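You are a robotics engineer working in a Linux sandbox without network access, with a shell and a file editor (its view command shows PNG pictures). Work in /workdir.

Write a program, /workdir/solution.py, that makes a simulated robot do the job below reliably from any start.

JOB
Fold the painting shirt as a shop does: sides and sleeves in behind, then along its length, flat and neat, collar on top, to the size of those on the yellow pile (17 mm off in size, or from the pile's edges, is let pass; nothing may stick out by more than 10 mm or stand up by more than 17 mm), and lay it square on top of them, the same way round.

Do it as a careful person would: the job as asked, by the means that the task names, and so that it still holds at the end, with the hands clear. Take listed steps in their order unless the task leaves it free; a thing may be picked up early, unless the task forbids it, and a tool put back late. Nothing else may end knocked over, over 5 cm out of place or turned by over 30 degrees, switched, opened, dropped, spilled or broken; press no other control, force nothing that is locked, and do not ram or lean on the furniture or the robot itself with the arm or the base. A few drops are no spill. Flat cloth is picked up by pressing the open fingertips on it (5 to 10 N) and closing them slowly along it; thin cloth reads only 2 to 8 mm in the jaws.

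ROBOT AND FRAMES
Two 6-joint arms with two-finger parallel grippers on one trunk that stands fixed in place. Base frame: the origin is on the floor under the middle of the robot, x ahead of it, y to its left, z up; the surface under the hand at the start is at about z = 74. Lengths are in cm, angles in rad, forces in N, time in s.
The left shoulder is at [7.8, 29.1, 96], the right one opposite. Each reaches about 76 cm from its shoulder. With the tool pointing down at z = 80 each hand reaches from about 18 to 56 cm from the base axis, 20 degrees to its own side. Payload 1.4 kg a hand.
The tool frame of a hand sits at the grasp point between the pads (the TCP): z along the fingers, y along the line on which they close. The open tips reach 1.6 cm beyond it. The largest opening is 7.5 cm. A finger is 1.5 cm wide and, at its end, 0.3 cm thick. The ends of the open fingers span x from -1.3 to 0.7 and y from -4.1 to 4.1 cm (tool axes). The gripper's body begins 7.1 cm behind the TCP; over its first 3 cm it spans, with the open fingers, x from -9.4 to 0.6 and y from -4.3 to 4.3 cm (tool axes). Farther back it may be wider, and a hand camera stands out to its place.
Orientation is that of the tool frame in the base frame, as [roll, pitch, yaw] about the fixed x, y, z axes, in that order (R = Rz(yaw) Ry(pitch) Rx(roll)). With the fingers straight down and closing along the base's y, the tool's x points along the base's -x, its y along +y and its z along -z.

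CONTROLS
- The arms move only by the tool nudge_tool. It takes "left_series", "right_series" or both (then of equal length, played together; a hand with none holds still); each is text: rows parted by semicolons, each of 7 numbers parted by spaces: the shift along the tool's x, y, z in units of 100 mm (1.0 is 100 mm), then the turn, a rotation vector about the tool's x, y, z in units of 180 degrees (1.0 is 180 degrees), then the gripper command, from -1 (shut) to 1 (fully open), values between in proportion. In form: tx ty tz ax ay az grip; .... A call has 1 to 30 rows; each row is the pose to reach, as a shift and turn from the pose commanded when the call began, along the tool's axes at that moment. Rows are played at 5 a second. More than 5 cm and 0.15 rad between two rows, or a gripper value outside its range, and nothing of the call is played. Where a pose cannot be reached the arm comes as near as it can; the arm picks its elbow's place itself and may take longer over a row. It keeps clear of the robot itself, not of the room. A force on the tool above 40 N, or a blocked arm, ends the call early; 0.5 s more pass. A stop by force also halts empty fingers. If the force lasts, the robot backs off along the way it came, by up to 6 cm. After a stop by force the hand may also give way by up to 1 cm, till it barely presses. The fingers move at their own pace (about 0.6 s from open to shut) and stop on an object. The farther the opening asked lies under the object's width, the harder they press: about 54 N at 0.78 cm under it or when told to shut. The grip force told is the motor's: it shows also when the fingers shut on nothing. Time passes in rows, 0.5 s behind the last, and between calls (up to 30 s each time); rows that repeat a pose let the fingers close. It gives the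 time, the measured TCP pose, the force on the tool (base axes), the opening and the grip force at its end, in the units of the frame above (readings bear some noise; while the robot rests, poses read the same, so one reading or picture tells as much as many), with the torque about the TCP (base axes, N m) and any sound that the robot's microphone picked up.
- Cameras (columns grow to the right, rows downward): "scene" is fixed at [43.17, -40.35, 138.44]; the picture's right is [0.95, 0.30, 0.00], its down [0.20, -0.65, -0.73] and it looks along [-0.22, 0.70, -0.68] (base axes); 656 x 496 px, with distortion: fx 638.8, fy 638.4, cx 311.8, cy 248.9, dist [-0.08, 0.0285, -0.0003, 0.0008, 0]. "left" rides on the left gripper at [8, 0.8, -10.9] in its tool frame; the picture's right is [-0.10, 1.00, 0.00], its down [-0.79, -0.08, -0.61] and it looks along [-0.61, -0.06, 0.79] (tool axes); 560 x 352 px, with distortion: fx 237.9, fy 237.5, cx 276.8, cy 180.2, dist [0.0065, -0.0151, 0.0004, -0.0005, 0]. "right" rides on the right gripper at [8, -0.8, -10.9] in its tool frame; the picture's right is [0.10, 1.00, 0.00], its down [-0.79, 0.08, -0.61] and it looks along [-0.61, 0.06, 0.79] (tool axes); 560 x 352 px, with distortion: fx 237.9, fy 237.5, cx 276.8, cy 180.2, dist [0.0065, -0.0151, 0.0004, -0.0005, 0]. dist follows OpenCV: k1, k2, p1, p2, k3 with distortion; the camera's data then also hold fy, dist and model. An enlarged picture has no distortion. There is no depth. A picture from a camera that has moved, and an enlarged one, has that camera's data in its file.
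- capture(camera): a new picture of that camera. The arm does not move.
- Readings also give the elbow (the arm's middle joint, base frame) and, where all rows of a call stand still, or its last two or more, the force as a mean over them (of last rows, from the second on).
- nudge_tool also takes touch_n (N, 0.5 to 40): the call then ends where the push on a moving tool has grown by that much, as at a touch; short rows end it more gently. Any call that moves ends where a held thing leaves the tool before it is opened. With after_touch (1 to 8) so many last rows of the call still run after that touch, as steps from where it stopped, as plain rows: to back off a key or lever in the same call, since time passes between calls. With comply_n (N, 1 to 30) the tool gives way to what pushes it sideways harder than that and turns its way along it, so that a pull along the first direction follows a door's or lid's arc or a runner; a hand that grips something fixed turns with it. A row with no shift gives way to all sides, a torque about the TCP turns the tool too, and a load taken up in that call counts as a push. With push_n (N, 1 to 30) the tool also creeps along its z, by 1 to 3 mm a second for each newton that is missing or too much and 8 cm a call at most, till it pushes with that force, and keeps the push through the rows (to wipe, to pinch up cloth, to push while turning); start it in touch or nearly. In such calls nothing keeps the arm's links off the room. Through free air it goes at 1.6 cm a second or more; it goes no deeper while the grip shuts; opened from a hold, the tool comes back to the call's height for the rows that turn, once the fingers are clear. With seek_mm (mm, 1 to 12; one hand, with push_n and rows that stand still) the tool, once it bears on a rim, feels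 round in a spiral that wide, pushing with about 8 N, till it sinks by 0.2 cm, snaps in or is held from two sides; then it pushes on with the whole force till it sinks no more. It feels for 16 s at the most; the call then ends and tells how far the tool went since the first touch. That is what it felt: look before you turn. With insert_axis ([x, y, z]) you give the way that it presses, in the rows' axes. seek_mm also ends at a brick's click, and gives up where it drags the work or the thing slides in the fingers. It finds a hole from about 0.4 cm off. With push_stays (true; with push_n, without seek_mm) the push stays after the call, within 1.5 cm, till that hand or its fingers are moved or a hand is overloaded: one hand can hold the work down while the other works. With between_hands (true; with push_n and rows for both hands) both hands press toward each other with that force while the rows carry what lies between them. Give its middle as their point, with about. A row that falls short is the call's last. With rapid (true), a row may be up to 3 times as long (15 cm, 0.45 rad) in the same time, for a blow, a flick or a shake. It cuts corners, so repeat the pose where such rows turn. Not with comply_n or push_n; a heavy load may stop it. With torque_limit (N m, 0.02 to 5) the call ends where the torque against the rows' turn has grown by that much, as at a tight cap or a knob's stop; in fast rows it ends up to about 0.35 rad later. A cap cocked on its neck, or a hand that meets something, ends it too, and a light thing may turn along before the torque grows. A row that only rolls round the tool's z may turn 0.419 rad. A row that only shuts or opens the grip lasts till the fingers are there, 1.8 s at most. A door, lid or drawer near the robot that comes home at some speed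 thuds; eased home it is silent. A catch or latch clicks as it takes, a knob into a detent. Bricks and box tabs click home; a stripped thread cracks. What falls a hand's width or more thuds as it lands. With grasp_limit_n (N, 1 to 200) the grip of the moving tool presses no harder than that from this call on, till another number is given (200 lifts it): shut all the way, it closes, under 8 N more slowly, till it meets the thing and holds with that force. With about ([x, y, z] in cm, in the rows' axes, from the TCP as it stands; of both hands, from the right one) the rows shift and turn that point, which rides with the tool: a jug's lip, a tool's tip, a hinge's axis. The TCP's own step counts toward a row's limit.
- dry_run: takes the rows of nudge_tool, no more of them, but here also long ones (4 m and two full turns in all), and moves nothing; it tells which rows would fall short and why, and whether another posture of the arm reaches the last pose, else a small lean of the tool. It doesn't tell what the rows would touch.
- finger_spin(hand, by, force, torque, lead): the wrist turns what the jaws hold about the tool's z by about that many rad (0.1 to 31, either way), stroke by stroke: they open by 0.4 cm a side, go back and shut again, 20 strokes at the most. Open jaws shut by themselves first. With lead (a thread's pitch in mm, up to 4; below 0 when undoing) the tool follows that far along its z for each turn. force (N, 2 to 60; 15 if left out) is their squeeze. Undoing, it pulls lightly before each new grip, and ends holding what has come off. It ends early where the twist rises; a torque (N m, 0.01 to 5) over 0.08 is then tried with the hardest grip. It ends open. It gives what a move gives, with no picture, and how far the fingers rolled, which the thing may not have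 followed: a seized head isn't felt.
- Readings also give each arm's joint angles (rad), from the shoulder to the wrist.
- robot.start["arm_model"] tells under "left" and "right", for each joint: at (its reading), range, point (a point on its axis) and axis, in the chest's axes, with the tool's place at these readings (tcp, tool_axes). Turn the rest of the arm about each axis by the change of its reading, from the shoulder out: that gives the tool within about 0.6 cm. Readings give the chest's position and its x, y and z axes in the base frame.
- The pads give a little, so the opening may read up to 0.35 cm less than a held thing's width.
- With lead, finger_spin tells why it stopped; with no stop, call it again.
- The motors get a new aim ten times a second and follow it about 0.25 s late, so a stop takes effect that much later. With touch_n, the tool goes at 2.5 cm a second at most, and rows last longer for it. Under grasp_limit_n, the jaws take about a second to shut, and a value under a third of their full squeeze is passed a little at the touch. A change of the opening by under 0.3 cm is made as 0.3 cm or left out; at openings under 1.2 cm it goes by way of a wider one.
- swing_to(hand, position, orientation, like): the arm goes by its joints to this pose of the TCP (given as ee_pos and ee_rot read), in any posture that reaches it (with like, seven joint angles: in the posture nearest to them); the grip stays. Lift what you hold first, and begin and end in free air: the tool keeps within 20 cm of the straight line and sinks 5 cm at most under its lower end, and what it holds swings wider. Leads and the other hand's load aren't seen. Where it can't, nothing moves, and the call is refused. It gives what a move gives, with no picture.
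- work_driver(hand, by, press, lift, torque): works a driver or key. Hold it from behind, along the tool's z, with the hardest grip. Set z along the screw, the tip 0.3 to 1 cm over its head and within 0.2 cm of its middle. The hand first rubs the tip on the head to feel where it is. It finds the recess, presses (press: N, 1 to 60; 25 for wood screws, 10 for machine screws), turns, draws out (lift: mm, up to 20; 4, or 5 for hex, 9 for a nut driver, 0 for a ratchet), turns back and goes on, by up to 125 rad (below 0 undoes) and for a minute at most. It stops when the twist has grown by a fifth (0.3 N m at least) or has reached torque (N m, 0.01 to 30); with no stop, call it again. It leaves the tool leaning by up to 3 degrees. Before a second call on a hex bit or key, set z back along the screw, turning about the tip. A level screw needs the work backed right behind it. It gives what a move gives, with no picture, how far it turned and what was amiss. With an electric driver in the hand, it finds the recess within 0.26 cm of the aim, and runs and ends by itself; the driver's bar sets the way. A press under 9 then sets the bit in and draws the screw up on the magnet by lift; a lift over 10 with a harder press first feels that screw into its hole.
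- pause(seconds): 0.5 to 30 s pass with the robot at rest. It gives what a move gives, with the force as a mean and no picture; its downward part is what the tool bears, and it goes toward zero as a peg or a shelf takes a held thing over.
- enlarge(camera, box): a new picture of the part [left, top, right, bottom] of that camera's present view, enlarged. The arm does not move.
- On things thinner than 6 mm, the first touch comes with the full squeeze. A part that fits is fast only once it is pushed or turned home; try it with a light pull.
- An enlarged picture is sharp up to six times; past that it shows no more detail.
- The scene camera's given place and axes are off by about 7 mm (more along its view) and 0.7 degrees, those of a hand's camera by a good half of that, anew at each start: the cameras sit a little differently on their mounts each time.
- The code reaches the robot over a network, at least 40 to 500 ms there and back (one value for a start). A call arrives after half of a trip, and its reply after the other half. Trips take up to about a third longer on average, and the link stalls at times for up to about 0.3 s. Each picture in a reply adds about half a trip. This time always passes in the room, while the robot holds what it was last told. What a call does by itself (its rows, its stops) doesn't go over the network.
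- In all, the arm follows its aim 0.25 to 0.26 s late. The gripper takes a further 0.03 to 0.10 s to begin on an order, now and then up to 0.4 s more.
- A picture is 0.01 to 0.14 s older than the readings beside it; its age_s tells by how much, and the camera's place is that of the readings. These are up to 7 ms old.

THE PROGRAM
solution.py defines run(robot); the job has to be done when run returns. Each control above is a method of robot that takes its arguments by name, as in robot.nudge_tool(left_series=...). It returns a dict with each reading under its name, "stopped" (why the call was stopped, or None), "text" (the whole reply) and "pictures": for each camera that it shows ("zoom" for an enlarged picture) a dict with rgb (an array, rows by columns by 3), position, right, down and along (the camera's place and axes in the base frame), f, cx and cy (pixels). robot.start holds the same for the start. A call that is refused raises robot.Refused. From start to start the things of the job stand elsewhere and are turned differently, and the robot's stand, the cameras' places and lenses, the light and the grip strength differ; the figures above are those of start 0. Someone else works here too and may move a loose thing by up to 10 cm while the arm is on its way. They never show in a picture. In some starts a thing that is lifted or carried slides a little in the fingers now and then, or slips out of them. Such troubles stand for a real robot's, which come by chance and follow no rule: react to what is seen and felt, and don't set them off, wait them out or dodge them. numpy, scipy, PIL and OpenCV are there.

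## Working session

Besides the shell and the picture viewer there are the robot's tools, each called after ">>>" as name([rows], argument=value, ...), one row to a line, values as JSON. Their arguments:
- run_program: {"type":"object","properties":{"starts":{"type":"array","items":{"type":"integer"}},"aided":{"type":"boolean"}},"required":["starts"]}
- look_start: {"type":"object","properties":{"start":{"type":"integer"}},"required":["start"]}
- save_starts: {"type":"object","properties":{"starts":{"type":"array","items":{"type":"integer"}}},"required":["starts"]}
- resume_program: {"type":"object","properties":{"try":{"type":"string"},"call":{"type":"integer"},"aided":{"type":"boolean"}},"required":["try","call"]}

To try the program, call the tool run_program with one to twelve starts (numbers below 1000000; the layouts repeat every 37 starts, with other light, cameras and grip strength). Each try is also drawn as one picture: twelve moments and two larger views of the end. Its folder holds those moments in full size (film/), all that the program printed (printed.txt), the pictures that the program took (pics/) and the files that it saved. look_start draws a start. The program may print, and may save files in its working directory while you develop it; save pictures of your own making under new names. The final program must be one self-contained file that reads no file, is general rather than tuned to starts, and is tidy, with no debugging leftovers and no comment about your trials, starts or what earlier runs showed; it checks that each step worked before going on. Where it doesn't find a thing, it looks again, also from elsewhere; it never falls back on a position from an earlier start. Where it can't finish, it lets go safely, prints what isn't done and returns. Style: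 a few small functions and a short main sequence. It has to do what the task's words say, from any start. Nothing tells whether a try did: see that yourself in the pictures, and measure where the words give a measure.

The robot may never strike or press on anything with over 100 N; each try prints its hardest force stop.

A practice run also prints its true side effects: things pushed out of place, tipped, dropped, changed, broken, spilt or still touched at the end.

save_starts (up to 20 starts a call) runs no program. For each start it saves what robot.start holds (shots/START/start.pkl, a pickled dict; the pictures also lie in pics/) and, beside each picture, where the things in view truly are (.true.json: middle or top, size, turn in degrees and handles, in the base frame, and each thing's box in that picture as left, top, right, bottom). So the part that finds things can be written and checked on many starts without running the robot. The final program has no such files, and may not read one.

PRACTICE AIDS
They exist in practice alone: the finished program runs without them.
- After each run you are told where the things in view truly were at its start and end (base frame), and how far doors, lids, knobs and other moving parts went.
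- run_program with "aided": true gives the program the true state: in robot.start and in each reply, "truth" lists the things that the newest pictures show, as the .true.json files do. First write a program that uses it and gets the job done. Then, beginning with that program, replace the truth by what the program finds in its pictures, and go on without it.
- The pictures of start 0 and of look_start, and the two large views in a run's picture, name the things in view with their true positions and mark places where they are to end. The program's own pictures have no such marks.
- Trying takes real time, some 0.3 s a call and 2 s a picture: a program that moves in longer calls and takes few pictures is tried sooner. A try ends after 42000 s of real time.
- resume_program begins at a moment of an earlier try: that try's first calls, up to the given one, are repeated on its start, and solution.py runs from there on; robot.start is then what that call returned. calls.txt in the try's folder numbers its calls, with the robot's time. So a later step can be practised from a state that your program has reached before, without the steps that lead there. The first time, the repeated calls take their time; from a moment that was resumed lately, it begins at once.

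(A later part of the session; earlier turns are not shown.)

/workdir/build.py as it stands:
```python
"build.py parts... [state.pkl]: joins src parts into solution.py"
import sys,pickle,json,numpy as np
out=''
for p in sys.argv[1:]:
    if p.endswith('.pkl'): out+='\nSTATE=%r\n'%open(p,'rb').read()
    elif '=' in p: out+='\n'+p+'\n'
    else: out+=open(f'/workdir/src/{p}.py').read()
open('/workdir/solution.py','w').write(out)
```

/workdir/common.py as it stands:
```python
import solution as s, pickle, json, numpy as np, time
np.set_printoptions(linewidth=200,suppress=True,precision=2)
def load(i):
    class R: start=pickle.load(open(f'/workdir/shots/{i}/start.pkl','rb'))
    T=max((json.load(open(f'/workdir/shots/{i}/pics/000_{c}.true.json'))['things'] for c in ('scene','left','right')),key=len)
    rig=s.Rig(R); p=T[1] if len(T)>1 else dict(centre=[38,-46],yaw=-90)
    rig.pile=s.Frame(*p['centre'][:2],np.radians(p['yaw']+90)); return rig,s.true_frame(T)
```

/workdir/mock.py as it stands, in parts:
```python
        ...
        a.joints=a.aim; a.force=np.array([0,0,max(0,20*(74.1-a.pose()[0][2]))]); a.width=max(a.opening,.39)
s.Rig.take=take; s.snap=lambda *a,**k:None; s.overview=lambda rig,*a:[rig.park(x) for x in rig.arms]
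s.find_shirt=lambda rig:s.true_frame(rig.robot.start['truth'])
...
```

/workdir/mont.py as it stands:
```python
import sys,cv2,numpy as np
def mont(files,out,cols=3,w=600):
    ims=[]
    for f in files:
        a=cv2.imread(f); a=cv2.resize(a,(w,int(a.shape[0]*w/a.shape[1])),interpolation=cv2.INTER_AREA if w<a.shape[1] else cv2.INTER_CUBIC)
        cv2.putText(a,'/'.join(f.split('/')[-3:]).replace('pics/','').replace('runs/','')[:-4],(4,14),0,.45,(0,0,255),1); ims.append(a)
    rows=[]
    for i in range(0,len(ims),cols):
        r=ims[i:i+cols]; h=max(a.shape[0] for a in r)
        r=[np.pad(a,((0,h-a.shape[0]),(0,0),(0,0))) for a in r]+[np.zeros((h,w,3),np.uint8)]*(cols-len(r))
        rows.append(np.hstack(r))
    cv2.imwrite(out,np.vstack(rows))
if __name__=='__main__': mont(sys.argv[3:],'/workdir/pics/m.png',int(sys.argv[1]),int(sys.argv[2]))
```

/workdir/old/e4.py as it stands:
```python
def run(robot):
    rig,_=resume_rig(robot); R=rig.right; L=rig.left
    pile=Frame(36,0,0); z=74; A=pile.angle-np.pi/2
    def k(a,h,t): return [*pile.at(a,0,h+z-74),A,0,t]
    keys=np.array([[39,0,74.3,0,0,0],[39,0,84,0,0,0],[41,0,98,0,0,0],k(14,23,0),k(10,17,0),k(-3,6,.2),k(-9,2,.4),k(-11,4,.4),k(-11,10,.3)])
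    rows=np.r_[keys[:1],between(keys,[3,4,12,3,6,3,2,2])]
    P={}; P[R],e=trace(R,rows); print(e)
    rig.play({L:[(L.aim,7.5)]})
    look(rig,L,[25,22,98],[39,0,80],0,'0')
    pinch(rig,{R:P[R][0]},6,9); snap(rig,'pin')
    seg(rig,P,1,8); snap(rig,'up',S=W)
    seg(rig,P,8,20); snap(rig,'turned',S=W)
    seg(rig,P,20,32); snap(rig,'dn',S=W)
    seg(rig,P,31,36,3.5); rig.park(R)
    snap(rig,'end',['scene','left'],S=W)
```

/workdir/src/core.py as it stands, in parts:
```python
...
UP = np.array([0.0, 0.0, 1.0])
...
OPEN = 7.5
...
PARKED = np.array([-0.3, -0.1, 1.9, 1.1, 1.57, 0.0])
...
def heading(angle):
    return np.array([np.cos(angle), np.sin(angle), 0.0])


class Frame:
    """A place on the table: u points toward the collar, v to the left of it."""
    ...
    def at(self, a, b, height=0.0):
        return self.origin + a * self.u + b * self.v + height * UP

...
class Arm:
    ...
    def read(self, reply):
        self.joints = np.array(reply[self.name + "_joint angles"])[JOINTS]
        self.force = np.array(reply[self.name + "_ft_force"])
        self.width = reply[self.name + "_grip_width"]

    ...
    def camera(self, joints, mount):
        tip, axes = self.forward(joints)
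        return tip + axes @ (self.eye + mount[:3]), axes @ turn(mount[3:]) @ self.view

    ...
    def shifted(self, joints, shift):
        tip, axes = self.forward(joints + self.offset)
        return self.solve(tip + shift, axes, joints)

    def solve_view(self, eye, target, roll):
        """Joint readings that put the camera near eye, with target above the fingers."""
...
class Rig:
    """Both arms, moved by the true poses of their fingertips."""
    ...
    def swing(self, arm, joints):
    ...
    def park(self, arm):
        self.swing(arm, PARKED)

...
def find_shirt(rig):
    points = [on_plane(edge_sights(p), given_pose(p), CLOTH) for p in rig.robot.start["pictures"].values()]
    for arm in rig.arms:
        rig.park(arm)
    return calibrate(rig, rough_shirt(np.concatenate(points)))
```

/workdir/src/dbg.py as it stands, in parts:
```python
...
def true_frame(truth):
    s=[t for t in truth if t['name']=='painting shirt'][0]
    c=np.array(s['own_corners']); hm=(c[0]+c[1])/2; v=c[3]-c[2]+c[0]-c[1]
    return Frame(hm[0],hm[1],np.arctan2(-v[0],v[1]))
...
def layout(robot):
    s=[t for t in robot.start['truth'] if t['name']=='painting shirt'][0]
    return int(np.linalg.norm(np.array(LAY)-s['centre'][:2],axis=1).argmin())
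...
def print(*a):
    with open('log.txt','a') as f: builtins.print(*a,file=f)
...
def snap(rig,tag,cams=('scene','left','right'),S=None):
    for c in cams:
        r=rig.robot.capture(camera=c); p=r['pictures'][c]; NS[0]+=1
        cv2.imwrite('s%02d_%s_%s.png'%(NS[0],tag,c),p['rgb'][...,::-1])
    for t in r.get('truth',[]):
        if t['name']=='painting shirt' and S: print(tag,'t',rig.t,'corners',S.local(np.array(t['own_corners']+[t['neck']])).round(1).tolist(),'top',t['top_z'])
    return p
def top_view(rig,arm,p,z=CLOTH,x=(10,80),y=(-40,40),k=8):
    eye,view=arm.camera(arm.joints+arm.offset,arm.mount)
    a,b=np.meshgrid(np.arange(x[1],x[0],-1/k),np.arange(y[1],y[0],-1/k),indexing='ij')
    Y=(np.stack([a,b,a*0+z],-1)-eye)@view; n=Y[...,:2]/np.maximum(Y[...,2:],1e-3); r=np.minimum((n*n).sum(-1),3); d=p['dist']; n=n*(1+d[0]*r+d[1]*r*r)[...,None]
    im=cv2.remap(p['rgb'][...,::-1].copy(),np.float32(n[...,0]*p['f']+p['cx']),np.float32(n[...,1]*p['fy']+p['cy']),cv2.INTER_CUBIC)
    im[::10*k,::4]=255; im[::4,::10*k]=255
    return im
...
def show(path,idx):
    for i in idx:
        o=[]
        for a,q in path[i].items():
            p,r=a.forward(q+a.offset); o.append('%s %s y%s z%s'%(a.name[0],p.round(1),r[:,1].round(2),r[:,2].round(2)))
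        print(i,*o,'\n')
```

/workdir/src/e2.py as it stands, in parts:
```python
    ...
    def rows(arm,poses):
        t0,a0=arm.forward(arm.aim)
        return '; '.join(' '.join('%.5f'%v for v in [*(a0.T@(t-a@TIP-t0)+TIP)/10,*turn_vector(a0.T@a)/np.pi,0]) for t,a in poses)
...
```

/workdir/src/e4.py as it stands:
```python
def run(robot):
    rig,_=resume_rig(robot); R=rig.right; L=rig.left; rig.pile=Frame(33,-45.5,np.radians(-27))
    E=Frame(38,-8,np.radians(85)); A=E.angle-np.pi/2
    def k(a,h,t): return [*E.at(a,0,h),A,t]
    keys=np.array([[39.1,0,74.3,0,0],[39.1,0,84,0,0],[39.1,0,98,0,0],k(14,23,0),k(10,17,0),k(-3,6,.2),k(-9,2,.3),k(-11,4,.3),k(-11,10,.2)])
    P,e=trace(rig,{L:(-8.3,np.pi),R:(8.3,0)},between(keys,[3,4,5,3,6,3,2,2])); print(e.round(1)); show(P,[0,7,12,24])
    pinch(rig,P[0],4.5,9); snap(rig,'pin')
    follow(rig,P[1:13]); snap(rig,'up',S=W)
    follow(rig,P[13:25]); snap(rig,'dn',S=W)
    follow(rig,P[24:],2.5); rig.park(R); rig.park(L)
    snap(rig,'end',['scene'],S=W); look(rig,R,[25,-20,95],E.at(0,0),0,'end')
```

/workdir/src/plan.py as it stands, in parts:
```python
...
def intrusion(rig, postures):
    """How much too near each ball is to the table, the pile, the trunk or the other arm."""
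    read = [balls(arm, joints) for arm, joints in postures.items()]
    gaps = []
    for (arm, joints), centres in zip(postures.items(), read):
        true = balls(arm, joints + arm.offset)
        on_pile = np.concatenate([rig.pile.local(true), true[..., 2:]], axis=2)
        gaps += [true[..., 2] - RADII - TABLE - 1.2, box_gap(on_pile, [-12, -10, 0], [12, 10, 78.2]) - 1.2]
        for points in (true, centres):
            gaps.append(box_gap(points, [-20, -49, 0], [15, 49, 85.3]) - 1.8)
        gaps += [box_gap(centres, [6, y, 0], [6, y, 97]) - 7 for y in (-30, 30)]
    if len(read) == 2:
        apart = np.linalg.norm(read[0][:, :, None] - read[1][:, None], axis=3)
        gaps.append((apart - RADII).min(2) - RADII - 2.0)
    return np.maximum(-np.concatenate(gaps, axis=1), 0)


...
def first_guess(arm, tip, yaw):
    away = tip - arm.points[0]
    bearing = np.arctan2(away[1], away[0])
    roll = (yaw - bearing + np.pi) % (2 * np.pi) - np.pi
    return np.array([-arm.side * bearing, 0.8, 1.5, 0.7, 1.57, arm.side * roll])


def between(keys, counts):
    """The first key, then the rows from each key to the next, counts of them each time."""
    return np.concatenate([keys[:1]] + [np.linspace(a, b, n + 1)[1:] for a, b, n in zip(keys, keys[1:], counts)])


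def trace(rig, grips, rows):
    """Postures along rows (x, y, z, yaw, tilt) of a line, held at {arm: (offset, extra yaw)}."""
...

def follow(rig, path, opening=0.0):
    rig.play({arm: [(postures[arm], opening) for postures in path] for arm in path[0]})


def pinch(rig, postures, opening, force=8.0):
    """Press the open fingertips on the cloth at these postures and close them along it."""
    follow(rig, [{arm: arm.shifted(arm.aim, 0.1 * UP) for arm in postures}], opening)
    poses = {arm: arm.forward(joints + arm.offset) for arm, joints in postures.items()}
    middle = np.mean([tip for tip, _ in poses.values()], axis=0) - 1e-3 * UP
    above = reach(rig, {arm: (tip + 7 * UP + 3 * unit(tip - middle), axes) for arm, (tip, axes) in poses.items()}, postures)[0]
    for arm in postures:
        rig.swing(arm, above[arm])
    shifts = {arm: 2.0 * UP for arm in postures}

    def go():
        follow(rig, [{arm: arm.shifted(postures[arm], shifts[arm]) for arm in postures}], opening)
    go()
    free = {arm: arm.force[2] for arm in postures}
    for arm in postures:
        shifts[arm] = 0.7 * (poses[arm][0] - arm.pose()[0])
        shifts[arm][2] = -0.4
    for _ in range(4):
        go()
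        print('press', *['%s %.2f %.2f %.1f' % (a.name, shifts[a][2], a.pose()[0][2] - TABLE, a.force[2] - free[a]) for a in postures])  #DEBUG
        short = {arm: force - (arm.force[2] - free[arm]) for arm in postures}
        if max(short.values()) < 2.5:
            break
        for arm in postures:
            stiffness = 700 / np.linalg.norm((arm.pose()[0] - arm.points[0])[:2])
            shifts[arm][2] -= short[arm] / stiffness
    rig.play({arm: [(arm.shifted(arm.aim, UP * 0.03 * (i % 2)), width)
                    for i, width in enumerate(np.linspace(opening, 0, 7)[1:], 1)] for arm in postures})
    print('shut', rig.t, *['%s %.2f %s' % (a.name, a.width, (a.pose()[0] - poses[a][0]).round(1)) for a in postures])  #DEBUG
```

View /workdir/pics/m.png

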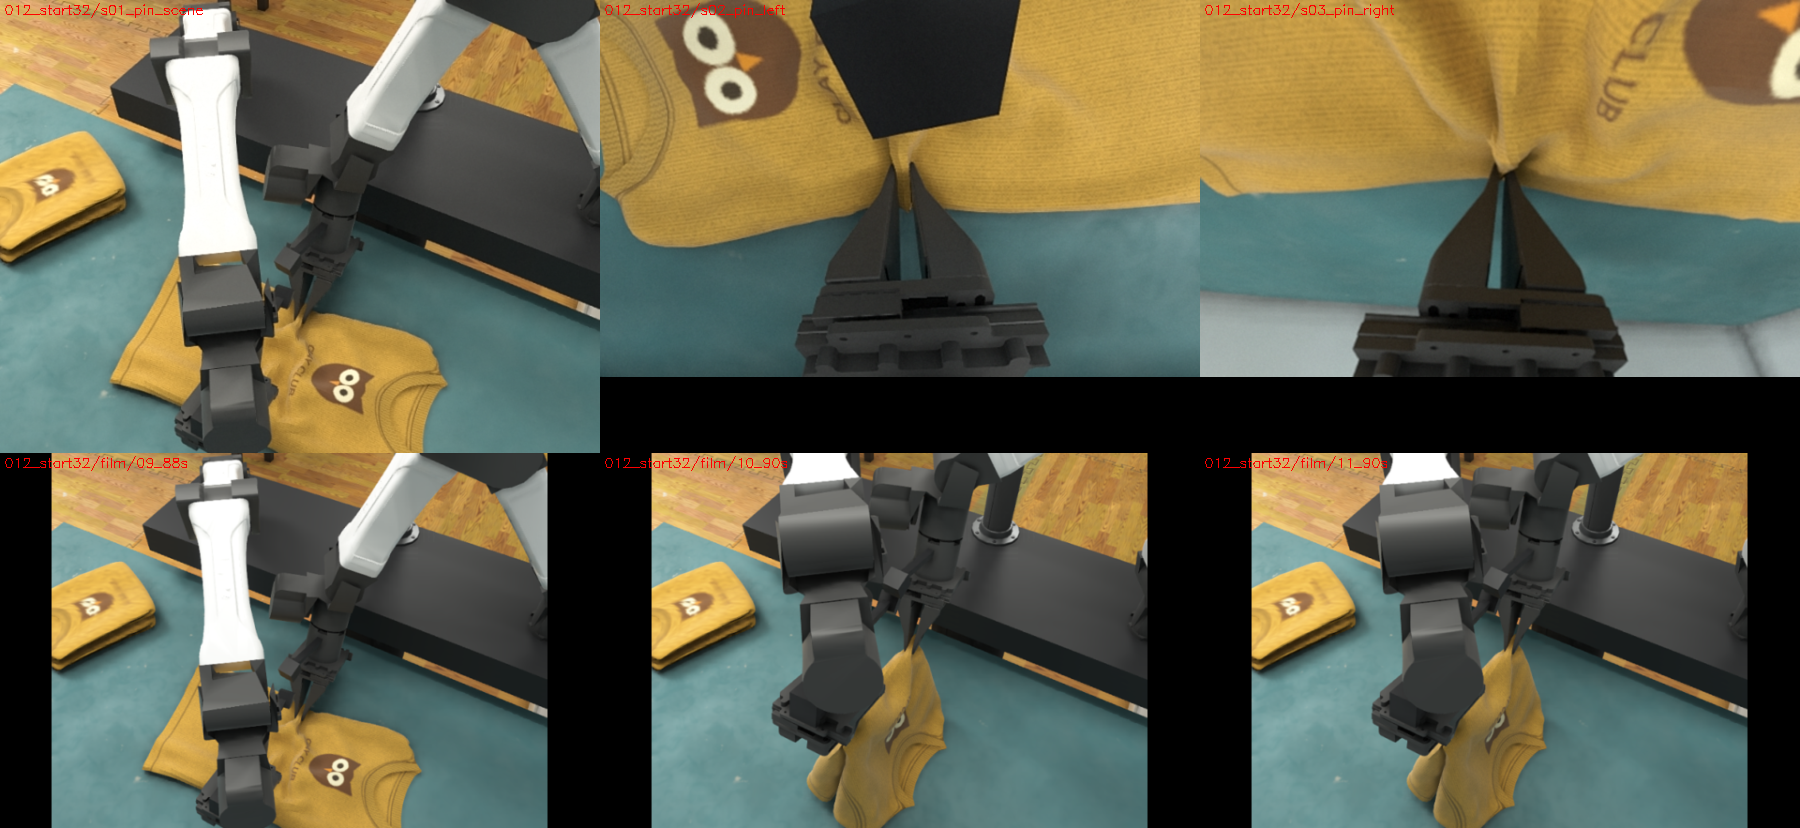

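```bash
cd /workdir && sed -i 's/- RADII - 2.0)/- RADII - 3.0)/' src/plan.py && python - <<'E'
s=open('src/e4.py').read()
s=s.replace('39.1','39.2').replace('-8.3','-9.1').replace('(8.3','(9.1').replace('[3,4,5,3,6,3,2,2]','[5,7,7,4,8,4,2,3]').replace('; show(P,[0,7,12,24])','')
s=s.replace('1:13','1:20').replace('13:25','20:36').replace('24:]','35:]')
open('src/e4.py','w').write(s)
E
python build.py core plan dbg runs/008_start32/state_B.pkl e4 && python mock.py 32 | head -3
```

```text
 32 [5.2 2.9 3.5 4.5 5.7 7.1 6.6 3.  2.9 2.8 2.7 2.5 2.2 1.9 1.8 1.7 1.7 1.6
 1.6 1.5 1.4 1.3 1.2 1.1 1.1 1.2 1.2 1.2 1.2 1.3 0.5 0.6 0.8 1.  1.1 1.1
```

>>> resume_program(try="008_start32", call=78, aided=true)

```text
start 32: the program crashed; ended at 80 s after 3 calls; force stops 0; side effects: none; picture: runs/013_start32/film.png
truly, at the start (base frame, cm): painting shirt middle [45.7, 1.2, 74.2], its own corners (two of the hem, then the upper outer ends) [[19.7, 13.0, 74.2], [26.3, -19.7, 74.2], [61.9, -21.2, 74.3], [51.9, 28.2, 74.2]], the middle of its top edge [65.6, 5.2, 74.2], 100% lying open; folded painting shirt middle [33.0, -45.5, 77.1], turned -117.0 degrees; folded painting shirt middle [33.8, -45.1, 75.0], turned -119.0 degrees
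truly, at the end (base frame, cm): painting shirt middle [39.5, 2.5, 74.7], its own corners (two of the hem, then the upper outer ends) [[35.9, -20.5, 74.2], [47.0, -19.8, 74.1], [38.2, 14.2, 74.5], [42.2, 13.7, 74.1]], the middle of its top edge [38.3, 22.1, 74.2], 59% lying open
Traceback (most recent call last):
  File "solution.py", line 567, in run
    pinch(rig,P[0],4.5,9); snap(rig,'pin')
    ~~~~~^^^^^^^^^^^^^^^^
  File "solution.py", line 482, in pinch
    rig.swing(arm, above[arm])
    ~~~~~~~~~^^^^^^^^^^^^^^^^^
  File "solution.py", line 182, in swing
    self.take(reply, [arm])
    ~~~~~~~~~^^^^^^^^^^^^^^
  File "solution.py", line 173, in take
    raise Failed("a move ended early: %s" % (reply["stopped"] or "out of reach"))
<run_path>.Failed: a move ended early: stopped (left hand): the arm was blocked (forearm on the other arm); the commanded pose is now the measured one
```

```bash
cd /workdir && cat > t9.py <<'E'
from common import *
import itertools
rig,S=load(2); L,R=rig.arms; rig.pile=s.Frame(40,-80,0)
def best(c,yaw,ks):
    o=[]
    for f in itertools.product((0,np.pi),repeat=2):
        g={a:(k,y) for (a,k),y in zip(ks.items(),f)}
        if max(abs(s.first_guess(a,c+k*s.heading(yaw),yaw+y)[5]) for a,(k,y) in g.items())>2.4: continue
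        o.append((s.trace(rig,g,[[*c,yaw,0]])[1][0],int(f[0]>0),int(f[1]>0)))
    return '%4.1f/%d%d'%min(o)
for psi in (0,15,30,45,60):
  for y0 in (-8,0,8,16):
    out=[]
    for x0 in (38,42,46):
        S=s.Frame(x0,y0,np.radians(psi))
        out.append(' '.join([best(S.at(0,9.45),S.angle,{L:18.3,R:-18.7}),best(S.at(0,-9.45),S.angle,{L:18.3,R:-18.7}),best(S.at(0,-9.45),S.angle,{L:-18.7,R:18.3}) if psi<40 else '   -   ',best(S.at(0,0),S.angle-np.pi/2,{L:-8,R:8})]))
    print(psi,'%3d'%y0,*out,sep=' |')
E
OMP_NUM_THREADS=1 python t9.py
```

```text
0 | -8 | 0.7/00 56.6/11  0.5/00  0.8/01 | 0.8/00  9.2/00  0.7/10  0.5/01 | 1.0/01 16.3/00  0.5/10  0.4/00
0 |  0 | 0.4/00  2.8/00  0.4/00  0.4/10 | 0.6/01  1.6/00  0.8/10  0.4/11 | 0.6/01  5.2/00  0.6/10  0.4/00
0 |  8 | 0.5/00  0.7/00  1.6/00  1.2/01 | 0.7/01  0.7/00  0.8/00  0.5/01 | 0.5/01  0.9/01  0.7/10  0.5/01
0 | 16 | 3.5/01  0.4/00  1.0/00  0.5/11 | 4.2/00  0.7/01  1.8/00  0.4/11 | 8.7/01  0.6/01  2.6/00  0.5/11
15 | -8 | 0.4/00  3.0/00  1.9/00  0.5/01 | 0.4/00  6.3/00  3.0/00  0.5/01 | 0.6/00 12.7/00  1.6/10  0.4/00
15 |  0 | 0.2/00  2.3/00  2.4/00  0.5/01 | 0.3/00  1.5/00  2.4/10  0.5/01 | 0.4/00  4.1/00  0.9/10  0.5/01
15 |  8 | 0.2/00  0.6/00  2.3/00  4.0/00 | 0.3/00  0.7/00  2.1/10  0.5/01 | 0.4/00  0.9/00  3.5/00  0.4/11
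15 | 16 | 2.2/00  0.4/00  2.2/10  1.1/10 | 3.5/01  0.5/00  3.8/10  0.5/10 | 1.8/01  0.7/00 10.8/10  0.6/11
30 | -8 | 0.4/10  2.4/00  2.2/00  0.8/01 | 0.3/00  4.1/00  3.2/00  0.5/01 | 0.4/00  8.0/00  4.6/00  0.4/00
30 |  0 | 0.4/00  1.1/00  2.6/00  0.7/01 | 0.2/00  1.4/00  3.4/00  0.7/01 | 0.2/00  3.1/00  5.3/00  0.6/01
30 |  8 | 0.4/00  0.5/00  9.3/10  4.3/01 | 0.2/00  0.7/00  4.0/00  4.8/01 | 0.2/00  1.0/00  9.8/10  0.7/01
30 | 16 | 0.9/00  0.3/00  9.4/10  2.1/10 | 0.8/00  0.5/00 12.2/10  1.7/01 | 1.4/00  0.7/00 19.7/10  1.6/10
45 | -8 | 0.4/10  2.1/00    -     1.1/01 | 0.2/10  3.2/00    -     1.2/01 | 0.1/10  5.0/00    -     0.5/01
45 |  0 | 0.4/00  0.7/00    -     0.6/01 | 0.1/00  1.3/00    -     0.5/01 | 0.1/10  2.5/00    -     0.8/01
45 |  8 | 0.4/00  0.2/10    -     5.8/01 | 0.1/00  0.3/10    -     6.0/01 | 0.1/00  0.7/10    -     6.1/00
45 | 16 | 0.6/00  0.2/00    -     4.7/00 | 0.1/00  0.4/00    -     4.5/00 | 0.3/00  0.6/10    -     3.9/00
60 | -8 | 0.3/00  2.1/00    -     1.4/01 | 0.2/00  2.6/10    -     1.2/01 | 0.1/10  5.5/10    -     1.2/01
60 |  0 | 0.3/00  0.2/10    -     4.7/00 | 0.1/00  1.1/10    -     6.3/00 | 0.1/00  2.1/11    -     3.9/01
60 |  8 | 0.3/00  0.1/10    -     6.9/00 | 0.1/00  0.2/10    -    14.9/00 | 0.0/00  1.0/00    -    10.0/01
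60 | 16 | 0.3/00  0.1/10    -     7.5/00 | 0.0/00  0.1/10    -     8.3/00 | 0.0/00  0.3/10    -     8.6/00
```

```bash
cd /workdir && python - <<'E'
s=open('src/plan.py').read()
a=s.index('def follow(')
s=s[:a]+'''def plan(rig, rows, choices):
    """The best path along rows, among the choices {arm: offset} and both ways round of each hand."""
    starts = []
    for offsets, extras in product(choices, product((0, np.pi), repeat=2)):
        grips = {arm: (offsets[arm], extra) for arm, extra in zip(offsets, extras)}
        starts.append((trace(rig, grips, rows[:1])[1][0], grips))
    least = min(miss for miss, _ in starts)
    paths = [trace(rig, grips, rows) for miss, grips in starts if miss < least + 1.0]
    path, misses = min(paths, key=lambda found: 2 * found[1][0] + found[1].max())
    print('plan', len(paths), misses[0].round(1), misses.max().round(1), misses.argmax(), misses[-5].round(1))  #DEBUG
    return path


'''+s[a:]
s=s.replace("def pinch(rig, postures, opening, force=8.0):","def pinch(rig, postures, opening, force=8.0, slide=0 * UP):")
s=s.replace("UP * 0.03 * (i % 2)), width)","slide * i / 6 + UP * 0.03 * (i % 2)), width)")
open('src/plan.py','w').write(s)
s=open('src/core.py').read()
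s="from itertools import product\n\n"+s
open('src/core.py','w').write(s)
E
cat >> src/dbg.py <<'E'
def save(rig,tag,**k):
    pickle.dump(dict(arms=[vars(a) for a in rig.arms],scene=getattr(rig,'scene',None),pile=(*rig.pile.origin[:2],rig.pile.angle),**k),open('state_%s.pkl'%tag,'wb'))
def survey(rig,m,tag,S=W,arms=None):
    V=[]
    for a in rig.arms:
        if a.aim is not PARKED: rig.park(a)
    follow(rig,[{a:a.shifted(a.aim,.1*UP) for a in rig.arms}],OPEN)
    V.append((rig.scene,snap(rig,tag,['scene']))); T=[]
    for a in arms or rig.arms:
        rig.swing(a,a.solve_view(m+[-8,6*a.side,40],m-[0,3*a.side,0],1.7)); p=snap(rig,tag,[a.name],S if a is rig.right else None)
        V.append((a.camera(a.joints+a.offset,a.mount),p)); T.append(top_view(rig,a,p,y=(-60,40))); rig.park(a)
    cv2.imwrite('top_%s.png'%tag,np.max(T,0)); pickle.dump(V,open('views_%s.pkl'%tag,'wb')); save(rig,tag); print(tag,'ends at',rig.t)
def true_pile(robot):
    p=[t for t in robot.start['truth'] if t['name'].startswith('folded')]; p=max(p,key=lambda t:t['centre'][2]) if p else dict(centre=[38,-46],yaw=-90)
    return Frame(*p['centre'][:2],np.radians(p['yaw']+90))
E
cat > src/e6.py <<'E'
def side_fold(rig,S,side,w,F,tilt,end,top):
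    keys=np.array([[*S.at(0,side*(9.45-d),h),S.angle,-side*t] for d,h,t in
        ((0,0,0),(w/2+2,4,0),(17.5,top,0),(17.5,14.5,0),(7.5,5,tilt*.7),(end,1.2,tilt),(end-2,4,tilt),(end-2,10,tilt/2))])
    P=plan(rig,between(keys,[1,6,2,5,3,2,2]),[{rig.left:39.8,rig.right:2.8},{rig.left:2.8,rig.right:39.8}])
    pinch(rig,P[0],w,F,-side*S.v*w/2)
    follow(rig,P[1:8]); snap(rig,'up%d'%side,['scene'])
    follow(rig,P[8:18]); print([a.width for a in rig.arms]); follow(rig,P[17:],2.5)
def length_fold(rig,S,E,z,w,F,b):
    c=S.at(21,0); A=E.angle-np.pi/2; A0=S.angle-np.pi/2
    def k(d,h,t): return [*E.at(d-11.45,0,h+z),A,t]
    keys=np.array([[*c,A0,0],[*(c+8*UP),A0,0],[*(c+(23+z)*UP),A0,0],k(21,23,0),k(19,18,0),k(8,6,.2),k(3.5,2,.3),k(1.5,5,.3),k(1.5,10,.2)])
    P=plan(rig,between(keys,[4,6,14,2,7,3,2,2]),[{rig.left:-b,rig.right:b}])
    pinch(rig,P[0],w,F); snap(rig,'Cpin',['left','right'])
    follow(rig,P[1:25]); snap(rig,'Cup'); print([a.width for a in rig.arms])
    follow(rig,P[25:37]); snap(rig,'Cdn'); follow(rig,P[36:],3)
# side: opening, force, tilt, end, top | length: opening, force, b, lateral offset from the pile
VAR={0:(4,8,.4,2.6,18.5, 4.5,9,8,0),23:(4,8,0,2.6,18.5, 4.5,9,8.5,0),34:(4,8,.4,3.4,18.5, 4.5,12,8,0),29:(3.4,8,.4,2.3,19, 3.5,9,8.3,0),
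     31:(4,8,.4,2.6,17, 4.5,9,8.3,10),32:(4,8,0,3.4,18.5, 5.5,9,8.3,23),22:(4,8,.4,2,18.5, 4.5,6,8.3,10),9:(4,8,.4,2.6,20, 4.5,9,8.3,5),
     6:(4,6,.4,2.6,18.5, 4.5,9,8.6,23),14:(4,10,.2,2.6,18.5, 4.5,9,8.3,23),8:(4.5,8,.4,3,18.5, 5,9,8.3,14),25:(4,8,.6,2.6,18.5, 4.5,9,8.3,14)}
def run(robot):
    rig=Rig(robot); v=VAR[layout(robot)]; print(v); t=time.time(); rig.pile=p=true_pile(robot)
    S=find_shirt(rig); print('S',S.origin.round(2),S.angle); T=true_frame(robot.start['truth'])
    try:
        survey(rig,p.at(0,0,4),'P',arms=[rig.right])
        side_fold(rig,S,1,*v[:5]); survey(rig,S.at(22,0),'A',T)
        side_fold(rig,S,-1,*v[:5]); survey(rig,S.at(22,0),'B',T)
        E=Frame(*p.at(0,v[8])[:2],p.angle) if v[8]<20 else Frame(38,p.origin[1]+28,p.angle)
        length_fold(rig,S,E,4.2*(v[8]<20),*v[5:8]); survey(rig,E.at(0,0),'C',p,arms=[rig.right])
    except (Failed,robot.Refused) as e: print('FAIL',e)
    print('real',time.time()-t)
E
sed -i 's/s.overview=lambda rig,\*a:/s.survey=lambda rig,*a,**k:/' mock.py
python build.py core plan dbg e6 && export OMP_NUM_THREADS=1 && time python mock.py | sed 's/([^)]*)//; s/S \[[^|]*|//'
```

```text
 0  |  plan 1 0.5 0.8 7 0.6 | plan 1 0.7 0.9 19 0.8 | plan 1 0.5 1.8 24 1.0 | 
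 23  |  plan 2 0.5 0.9 7 0.4 | plan 3 1.7 1.7 0 0.8 | plan 1 0.5 1.2 38 0.8 | 
 34  |  plan 1 0.4 1.2 1 0.6 | plan 2 1.0 1.3 12 0.7 | plan 1 0.6 1.6 24 0.7 | 
 29  |  plan 1 0.3 0.8 7 0.5 | plan 2 1.3 1.3 0 0.9 | plan 1 0.5 1.4 24 1.0 | 
 31  |  plan 2 0.6 0.9 7 0.7 | plan 2 0.8 1.1 7 0.7 | plan 2 0.5 1.2 32 0.7 | 
 32  |  plan 2 0.7 1.0 7 0.4 | plan 2 1.2 1.2 0 1.0 | plan 2 0.4 2.7 36 2.7 | 
 22  |  plan 2 0.6 1.0 7 0.5 | plan 1 1.0 1.3 18 1.2 | plan 2 0.4 1.6 24 1.3 | 
 9  |  plan 1 0.9 1.3 17 1.3 | plan 2 0.6 1.2 9 0.6 | plan 2 0.4 2.4 40 2.2 | 
 6  |  plan 1 0.5 0.9 7 0.8 | plan 3 0.7 1.3 7 0.5 | plan 2 0.4 3.2 36 3.2 | 
 14  |  plan 2 0.7 1.1 7 0.4 | plan 1 0.8 1.2 13 0.9 | plan 3 0.6 2.1 36 2.1 | 
 8  |  plan 1 0.3 1.1 7 0.1 | plan 1 2.9 2.9 0 1.4 | plan 1 0.4 2.8 24 0.6 | 
 25  |  plan 1 0.3 0.9 17 0.9 | plan 1 0.7 1.0 17 1.0 | plan 1 0.5 1.0 36 1.0 | 
real	0m43.551s
user	0m43.467s
sys	0m0.056s
```

>>> run_program(starts=[0,23,34,29,31,32,22,9,6,14,8,25], aided=true)

```text
start 0: the program ran to its end; ended at 46 s after 48 calls; force stops 0; side effects: none; picture: runs/014_start0/film.png
truly, at the start (base frame, cm): painting shirt middle [44.9, 9.9, 74.2], its own corners (two of the hem, then the upper outer ends) [[18.2, 20.0, 74.2], [26.8, -12.2, 74.2], [62.5, -11.6, 74.3], [49.5, 37.2, 74.3]], the middle of its top edge [64.5, 15.1, 74.2], 100% lying open; folded painting shirt middle [33.4, -36.1, 77.1], turned -114.0 degrees; folded painting shirt middle [34.3, -35.6, 75.0], turned -116.0 degrees
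truly, at the end (base frame, cm): painting shirt middle [45.7, 7.4, 74.6], its own corners (two of the hem, then the upper outer ends) [[22.5, 6.7, 74.2], [26.5, -10.5, 74.2], [61.8, -10.5, 74.2], [56.5, 9.5, 74.1]], the middle of its top edge [64.0, 15.2, 74.6], 75% lying open

start 23: the program ran to its end; ended at 82 s after 62 calls; force stops 0; side effects: none; picture: runs/014_start23/film.png
truly, at the start (base frame, cm): painting shirt middle [43.9, 2.6, 74.2], its own corners (two of the hem, then the upper outer ends) [[18.6, 15.8, 74.2], [23.3, -17.1, 74.2], [58.8, -20.8, 74.3], [51.7, 29.2, 74.3]], the middle of its top edge [64.0, 5.5, 74.2], 100% lying open; folded painting shirt middle [31.0, -32.4, 77.1], turned -90.0 degrees; folded painting shirt middle [32.0, -32.1, 75.0], turned -92.0 degrees
truly, at the end (base frame, cm): painting shirt middle [44.4, -0.3, 74.6], its own corners (two of the hem, then the upper outer ends) [[21.9, 0.8, 74.2], [22.6, -15.0, 74.2], [57.8, -20.2, 74.2], [56.1, 0.3, 74.1]], the middle of its top edge [63.6, 5.8, 74.2], 72% lying open; folded painting shirt middle [32.0, -32.1, 75.0], turned -92.0 degrees; folded painting shirt middle [31.0, -32.4, 77.1], turned -90.0 degrees

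start 34: the program ran to its end; ended at 41 s after 41 calls; force stops 0; side effects: none; picture: runs/014_start34/film.png
truly, at the start (base frame, cm): painting shirt middle [43.5, 11.2, 74.2], its own corners (two of the hem, then the upper outer ends) [[17.1, 22.0, 74.2], [24.8, -10.4, 74.2], [60.5, -10.8, 74.3], [48.8, 38.4, 74.3]], the middle of its top edge [63.2, 15.8, 74.2], 100% lying open; folded painting shirt middle [34.5, -37.1, 77.1], turned -106.0 degrees; folded painting shirt middle [35.5, -37.1, 75.0], turned -108.0 degrees
truly, at the end (base frame, cm): painting shirt middle [43.5, 11.2, 74.2], its own corners (two of the hem, then the upper outer ends) [[17.1, 22.0, 74.2], [24.8, -10.4, 74.2], [60.5, -10.8, 74.3], [48.8, 38.4, 74.3]], the middle of its top edge [63.2, 15.8, 74.2], 100% lying open; folded painting shirt middle [34.5, -37.1, 77.1], turned -106.0 degrees; folded painting shirt middle [35.5, -37.1, 75.0], turned -108.0 degrees

start 29: the program ran to its end; ended at 63 s after 48 calls; force stops 0; side effects: none; picture: runs/014_start29/film.png
truly, at the start (base frame, cm): painting shirt middle [43.9, 6.9, 74.2], its own corners (two of the hem, then the upper outer ends) [[17.6, 17.9, 74.2], [25.1, -14.5, 74.2], [60.7, -15.2, 74.3], [49.4, 34.0, 74.3]], the middle of its top edge [63.7, 11.4, 74.2], 100% lying open; folded painting shirt middle [31.8, -35.1, 77.1], turned -109.0 degrees; folded painting shirt middle [32.7, -34.8, 75.0], turned -112.0 degrees
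truly, at the end (base frame, cm): painting shirt middle [44.5, 3.7, 74.6], its own corners (two of the hem, then the upper outer ends) [[21.1, 4.1, 74.2], [24.5, -13.4, 74.2], [60.1, -14.3, 74.2], [56.0, 4.7, 74.1]], the middle of its top edge [63.3, 10.8, 76.0], 73% lying open

start 31: the program ran to its end; ended at 37 s after 42 calls; force stops 0; side effects: none; picture: runs/014_start31/film.png
truly, at the start (base frame, cm): painting shirt middle [46.0, 4.4, 74.2], its own corners (two of the hem, then the upper outer ends) [[21.5, 19.0, 74.2], [24.4, -14.2, 74.2], [59.6, -19.8, 74.3], [55.3, 30.5, 74.3]], the middle of its top edge [66.2, 6.1, 74.2], 100% lying open; folded painting shirt middle [37.5, -32.8, 77.1], turned -84.0 degrees; folded painting shirt middle [38.7, -32.0, 75.0], turned -87.0 degrees
truly, at the end (base frame, cm): painting shirt middle [46.0, 4.4, 74.2], its own corners (two of the hem, then the upper outer ends) [[21.5, 19.0, 74.2], [24.4, -14.2, 74.2], [59.6, -19.8, 74.3], [55.3, 30.5, 74.3]], the middle of its top edge [66.2, 6.1, 74.2], 100% lying open

start 32: the program ran to its end; ended at 58 s after 61 calls; force stops 0; side effects: none; picture: runs/014_start32/film.png
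truly, at the start (base frame, cm): painting shirt middle [45.7, 1.2, 74.2], its own corners (two of the hem, then the upper outer ends) [[19.7, 13.0, 74.2], [26.3, -19.7, 74.2], [61.9, -21.2, 74.3], [51.9, 28.2, 74.2]], the middle of its top edge [65.6, 5.2, 74.2], 100% lying open; folded painting shirt middle [33.0, -45.5, 77.1], turned -117.0 degrees; folded painting shirt middle [33.8, -45.1, 75.0], turned -119.0 degrees
truly, at the end (base frame, cm): painting shirt middle [46.3, -2.7, 74.7], its own corners (two of the hem, then the upper outer ends) [[22.6, -2.3, 74.2], [25.8, -18.4, 74.2], [61.5, -20.5, 74.2], [57.4, -2.2, 74.1]], the middle of its top edge [65.0, 4.3, 74.2], 70% lying open; folded painting shirt middle [33.0, -45.5, 77.1], turned -117.0 degrees; folded painting shirt middle [33.8, -45.1, 75.0], turned -119.0 degrees

start 22: the program ran to its end; ended at 64 s after 48 calls; force stops 0; side effects: none; picture: runs/014_start22/film.png
truly, at the start (base frame, cm): painting shirt middle [45.9, 0.9, 74.2], its own corners (two of the hem, then the upper outer ends) [[20.2, 13.3, 74.2], [26.0, -19.5, 74.2], [61.5, -22.0, 74.3], [52.9, 27.7, 74.3]], the middle of its top edge [65.9, 4.4, 74.2], 100% lying open; folded painting shirt middle [32.9, -40.6, 77.1], turned -112.0 degrees; folded painting shirt middle [33.8, -40.2, 75.0], turned -115.0 degrees
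truly, at the end (base frame, cm): painting shirt middle [46.5, -1.4, 74.5], its own corners (two of the hem, then the upper outer ends) [[23.5, 0.8, 74.2], [25.7, -18.1, 74.2], [61.0, -21.2, 74.1], [59.1, 0.0, 74.1]], the middle of its top edge [65.8, 4.4, 75.0], 77% lying open

start 9: the program ran to its end; ended at 57 s after 45 calls; force stops 0; side effects: sh tee is still touched; picture: runs/014_start9/film.png
truly, at the start (base frame, cm): painting shirt middle [44.8, 6.5, 74.2], its own corners (two of the hem, then the upper outer ends) [[23.1, 25.0, 74.2], [20.4, -8.2, 74.2], [54.2, -19.5, 74.3], [58.3, 30.8, 74.3]], the middle of its top edge [65.0, 4.9, 74.2], 100% lying open; folded painting shirt middle [33.3, -33.7, 77.1], turned -81.0 degrees; folded painting shirt middle [34.4, -32.6, 75.0], turned -84.0 degrees
truly, at the end (base frame, cm): painting shirt middle [43.9, -2.3, 82.8], its own corners (two of the hem, then the upper outer ends) [[20.7, 0.9, 87.6], [20.7, -7.0, 74.2], [54.8, -17.9, 74.3], [55.5, 0.6, 77.6]], the middle of its top edge [63.9, -2.7, 85.4], 35% lying open; folded painting shirt middle [33.3, -33.7, 77.1], turned -81.0 degrees; folded painting shirt middle [34.4, -32.6, 75.0], turned -84.0 degrees

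start 6: the program ran to its end; ended at 35 s after 41 calls; force stops 0; side effects: none; picture: runs/014_start6/film.png
truly, at the start (base frame, cm): painting shirt middle [46.9, 5.5, 74.2], its own corners (two of the hem, then the upper outer ends) [[24.2, 22.7, 74.2], [23.3, -10.5, 74.2], [57.7, -20.0, 74.3], [59.0, 30.4, 74.3]], the middle of its top edge [67.2, 5.0, 74.2], 100% lying open; folded painting shirt middle [44.1, -38.4, 77.1], turned -95.0 degrees; folded painting shirt middle [45.1, -38.5, 75.0], turned -97.0 degrees
truly, at the end (base frame, cm): painting shirt middle [46.9, 5.5, 74.2], its own corners (two of the hem, then the upper outer ends) [[24.2, 22.7, 74.2], [23.3, -10.5, 74.2], [57.7, -20.0, 74.3], [59.0, 30.4, 74.3]], the middle of its top edge [67.2, 5.0, 74.2], 100% lying open; folded painting shirt middle [44.1, -38.4, 77.1], turned -95.0 degrees; folded painting shirt middle [45.1, -38.5, 75.0], turned -97.0 degrees

start 14: the program ran to its end; ended at 59 s after 60 calls; force stops 0; side effects: none; picture: runs/014_start14/film.png
truly, at the start (base frame, cm): painting shirt middle [47.1, 0.0, 74.2], its own corners (two of the hem, then the upper outer ends) [[21.2, 11.9, 74.2], [27.6, -20.8, 74.2], [63.2, -22.5, 74.3], [53.5, 27.0, 74.3]], the middle of its top edge [67.0, 3.9, 74.2], 100% lying open; folded painting shirt middle [45.3, -45.6, 77.1], turned -114.0 degrees; folded painting shirt middle [46.2, -45.2, 75.0], turned -117.0 degrees
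truly, at the end (base frame, cm): painting shirt middle [48.2, -2.7, 74.5], its own corners (two of the hem, then the upper outer ends) [[25.0, -1.9, 74.3], [27.2, -18.6, 74.2], [62.8, -22.2, 74.2], [59.2, -2.9, 74.1]], the middle of its top edge [67.3, 3.9, 74.2], 74% lying open; folded painting shirt middle [45.3, -45.6, 77.1], turned -114.0 degrees; folded painting shirt middle [46.2, -45.2, 75.0], turned -117.0 degrees

start 8: the program ran to its end; ended at 130 s after 86 calls; force stops 0; side effects: sh tee is still touched; picture: runs/014_start8/film.png
truly, at the start (base frame, cm): painting shirt middle [47.2, 1.3, 74.2], its own corners (two of the hem, then the upper outer ends) [[19.1, 6.1, 74.2], [33.6, -23.8, 74.2], [68.5, -16.4, 74.3], [46.5, 29.0, 74.3]], the middle of its top edge [65.4, 10.1, 74.2], 100% lying open; folded painting shirt middle [34.0, -45.3, 77.1], turned -120.0 degrees; folded painting shirt middle [34.8, -45.0, 75.0], turned -123.0 degrees
truly, at the end (base frame, cm): painting shirt middle [48.4, 2.5, 75.0], its own corners (two of the hem, then the upper outer ends) [[29.0, -4.3, 74.1], [32.1, -14.6, 74.2], [55.1, 9.4, 74.5], [61.0, 1.9, 74.1]], the middle of its top edge [62.0, 10.9, 75.0], 44% lying open; folded painting shirt middle [34.8, -45.0, 75.0], turned -123.0 degrees; folded painting shirt middle [34.0, -45.3, 77.1], turned -120.0 degrees

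start 25: the program ran to its end; ended at 52 s after 49 calls; force stops 0; side effects: none; picture: runs/014_start25/film.png
truly, at the start (base frame, cm): painting shirt middle [43.1, 6.0, 74.2], its own corners (two of the hem, then the upper outer ends) [[17.0, 17.6, 74.2], [23.8, -15.0, 74.2], [59.5, -16.3, 74.3], [49.2, 33.1, 74.3]], the middle of its top edge [63.0, 10.2, 74.2], 100% lying open; folded painting shirt middle [35.4, -41.6, 77.1], turned -77.0 degrees; folded painting shirt middle [36.5, -40.4, 75.0], turned -80.0 degrees
truly, at the end (base frame, cm): painting shirt middle [43.6, 2.9, 74.6], its own corners (two of the hem, then the upper outer ends) [[20.1, 4.8, 74.2], [23.4, -13.9, 74.2], [58.9, -15.8, 74.2], [55.7, 3.8, 74.1]], the middle of its top edge [62.4, 9.7, 74.2], 76% lying open
```

```bash
cd /workdir && for s in 0 23 34 29 31 32 22 9 6 14 8 25; do echo "== $s"; grep -E '^(plan|shut|FAIL|.*out of reach|\[|real)' runs/014_start$s/log.txt | cut -c1-190; done; python mont.py 4 480 runs/014_start*/top_A.png runs/014_start*/top_B.png
```

```text
== 0
plan 1 0.3 0.7 7 0.6
shut 39.4 left 0.33 [ 0.1 -1.2  0.3] right 0.30 [ 0.1 -0.9  0.3]
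[0.33, 0.3]
right hand out of reach, approached as far as the arm can: row 4 (row 4: the arm would meet the other arm; short by 1.3 cm and 0.105 rad)
FAIL a move ended early: out of reach
real 223.65160369873047
== 23
plan 1 0.5 0.9 7 0.4
shut 51.8 left 0.44 [ 0.4 -1.6  0.5] right 0.40 [-0.2 -0.7  0.5]
[0.3, 0.4]
plan 2 1.1 1.1 0 0.8
left hand out of reach, approached as far as the arm can: row 2 (row 2: the arm would meet the robot's body; short by 3.2 cm and 0.035 rad)
FAIL a move ended early: out of reach
real 254.13759779930115
== 34
plan 2 0.5 1.1 1 0.7
FAIL it found no way there; nothing moved
real 39.80907726287842
== 29
plan 1 0.3 0.8 7 0.5
shut 54.9 left 0.42 [ 0.1 -1.1  0.5] right 0.45 [-0.1 -0.7  0.4]
[0.42, 0.45]
right hand out of reach, approached as far as the arm can: row 4 (row 4: the arm would meet the other arm; short by 0.4 cm and 0.035 rad)
FAIL a move ended early: out of reach
real 266.01053500175476
== 31
plan 2 0.6 0.9 7 0.7
left hand out of reach, approached as far as the arm can: row 1 (row 1: the arm would meet the other arm; short by 2.5 cm and 0.07 rad)
FAIL a move ended early: out of reach
real 39.35892105102539
== 32
plan 2 0.6 1.0 7 0.4
shut 37.1 left 0.31 [ 1.4 -1.9  0.1] right 0.31 [-0.  -0.8  0.4]
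[0.28, 0.31]
plan 2 1.6 1.6 0 0.9
FAIL it found no way there; nothing moved
real 227.91842603683472
== 22
plan 1 0.4 1.0 7 0.5
shut 54.8 left 0.29 [ 0.9 -1.6  0.5] right 0.31 [-0.1 -0.9  0.6]
[0.27, 0.31]
right hand out of reach, approached as far as the arm can: row 5 (row 5: the arm would meet the other arm; short by 2.6 cm and 0.087 rad)
FAIL a move ended early: out of reach
real 261.11819076538086
== 9
plan 2 1.9 1.9 0 1.5
shut 54.3 left 0.31 [ 0.6 -1.4  0.5] right 0.28 [ 0.3 -0.9  0.5]
left hand out of reach, approached as far as the arm can: row 9 (row 9: the arm would meet the other arm; short by 1.9 cm and 0.0 rad)
right hand out of reach, approached as far as the arm can: row 9 (row 9: the arm would meet the other arm; short by 1.2 cm and 0.017 rad)
FAIL a move ended early: out of reach
real 165.68193650245667
== 6
plan 1 0.6 0.9 19 0.8
FAIL it found no way there; nothing moved
real 36.16639971733093
== 14
plan 1 0.7 1.1 7 0.4
shut 38.8 left 0.30 [ 1.4 -1.9  0.4] right 0.30 [-0.  -0.8  0.2]
[0.3, 0.3]
plan 1 0.9 1.1 7 0.9
FAIL it found no way there; nothing moved
real 239.39845490455627
== 8
plan 1 0.3 1.1 7 0.2
shut 57.1 left 0.39 [ 0.5 -2.1  0.2] right 0.28 [ 0.1 -1.   0.6]
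[0.36, 0.28]
plan 1 2.8 2.8 0 1.4
shut 94.4 left 0.28 [0.3 1.  0.4] right 0.31 [-0.7  1.2  0.5]
[0.28, 0.31]
plan 1 0.5 2.8 24 0.9
FAIL a move ended early: stopped in row 4 (right hand): the held thing left the tool; the commanded pose is now the measured one
real 492.6863648891449
== 25
plan 1 0.3 0.9 17 0.9
shut 43.8 left 0.35 [ 0.7 -1.4  0.5] right 0.32 [ 0.  -1.1  0.2]
[0.32, 0.3]
right hand out of reach, approached as far as the arm can: row 5 (row 5: the arm would meet the other arm; short by 1.0 cm and 0.052 rad)
FAIL a move ended early: out of reach
real 282.96587467193604
```

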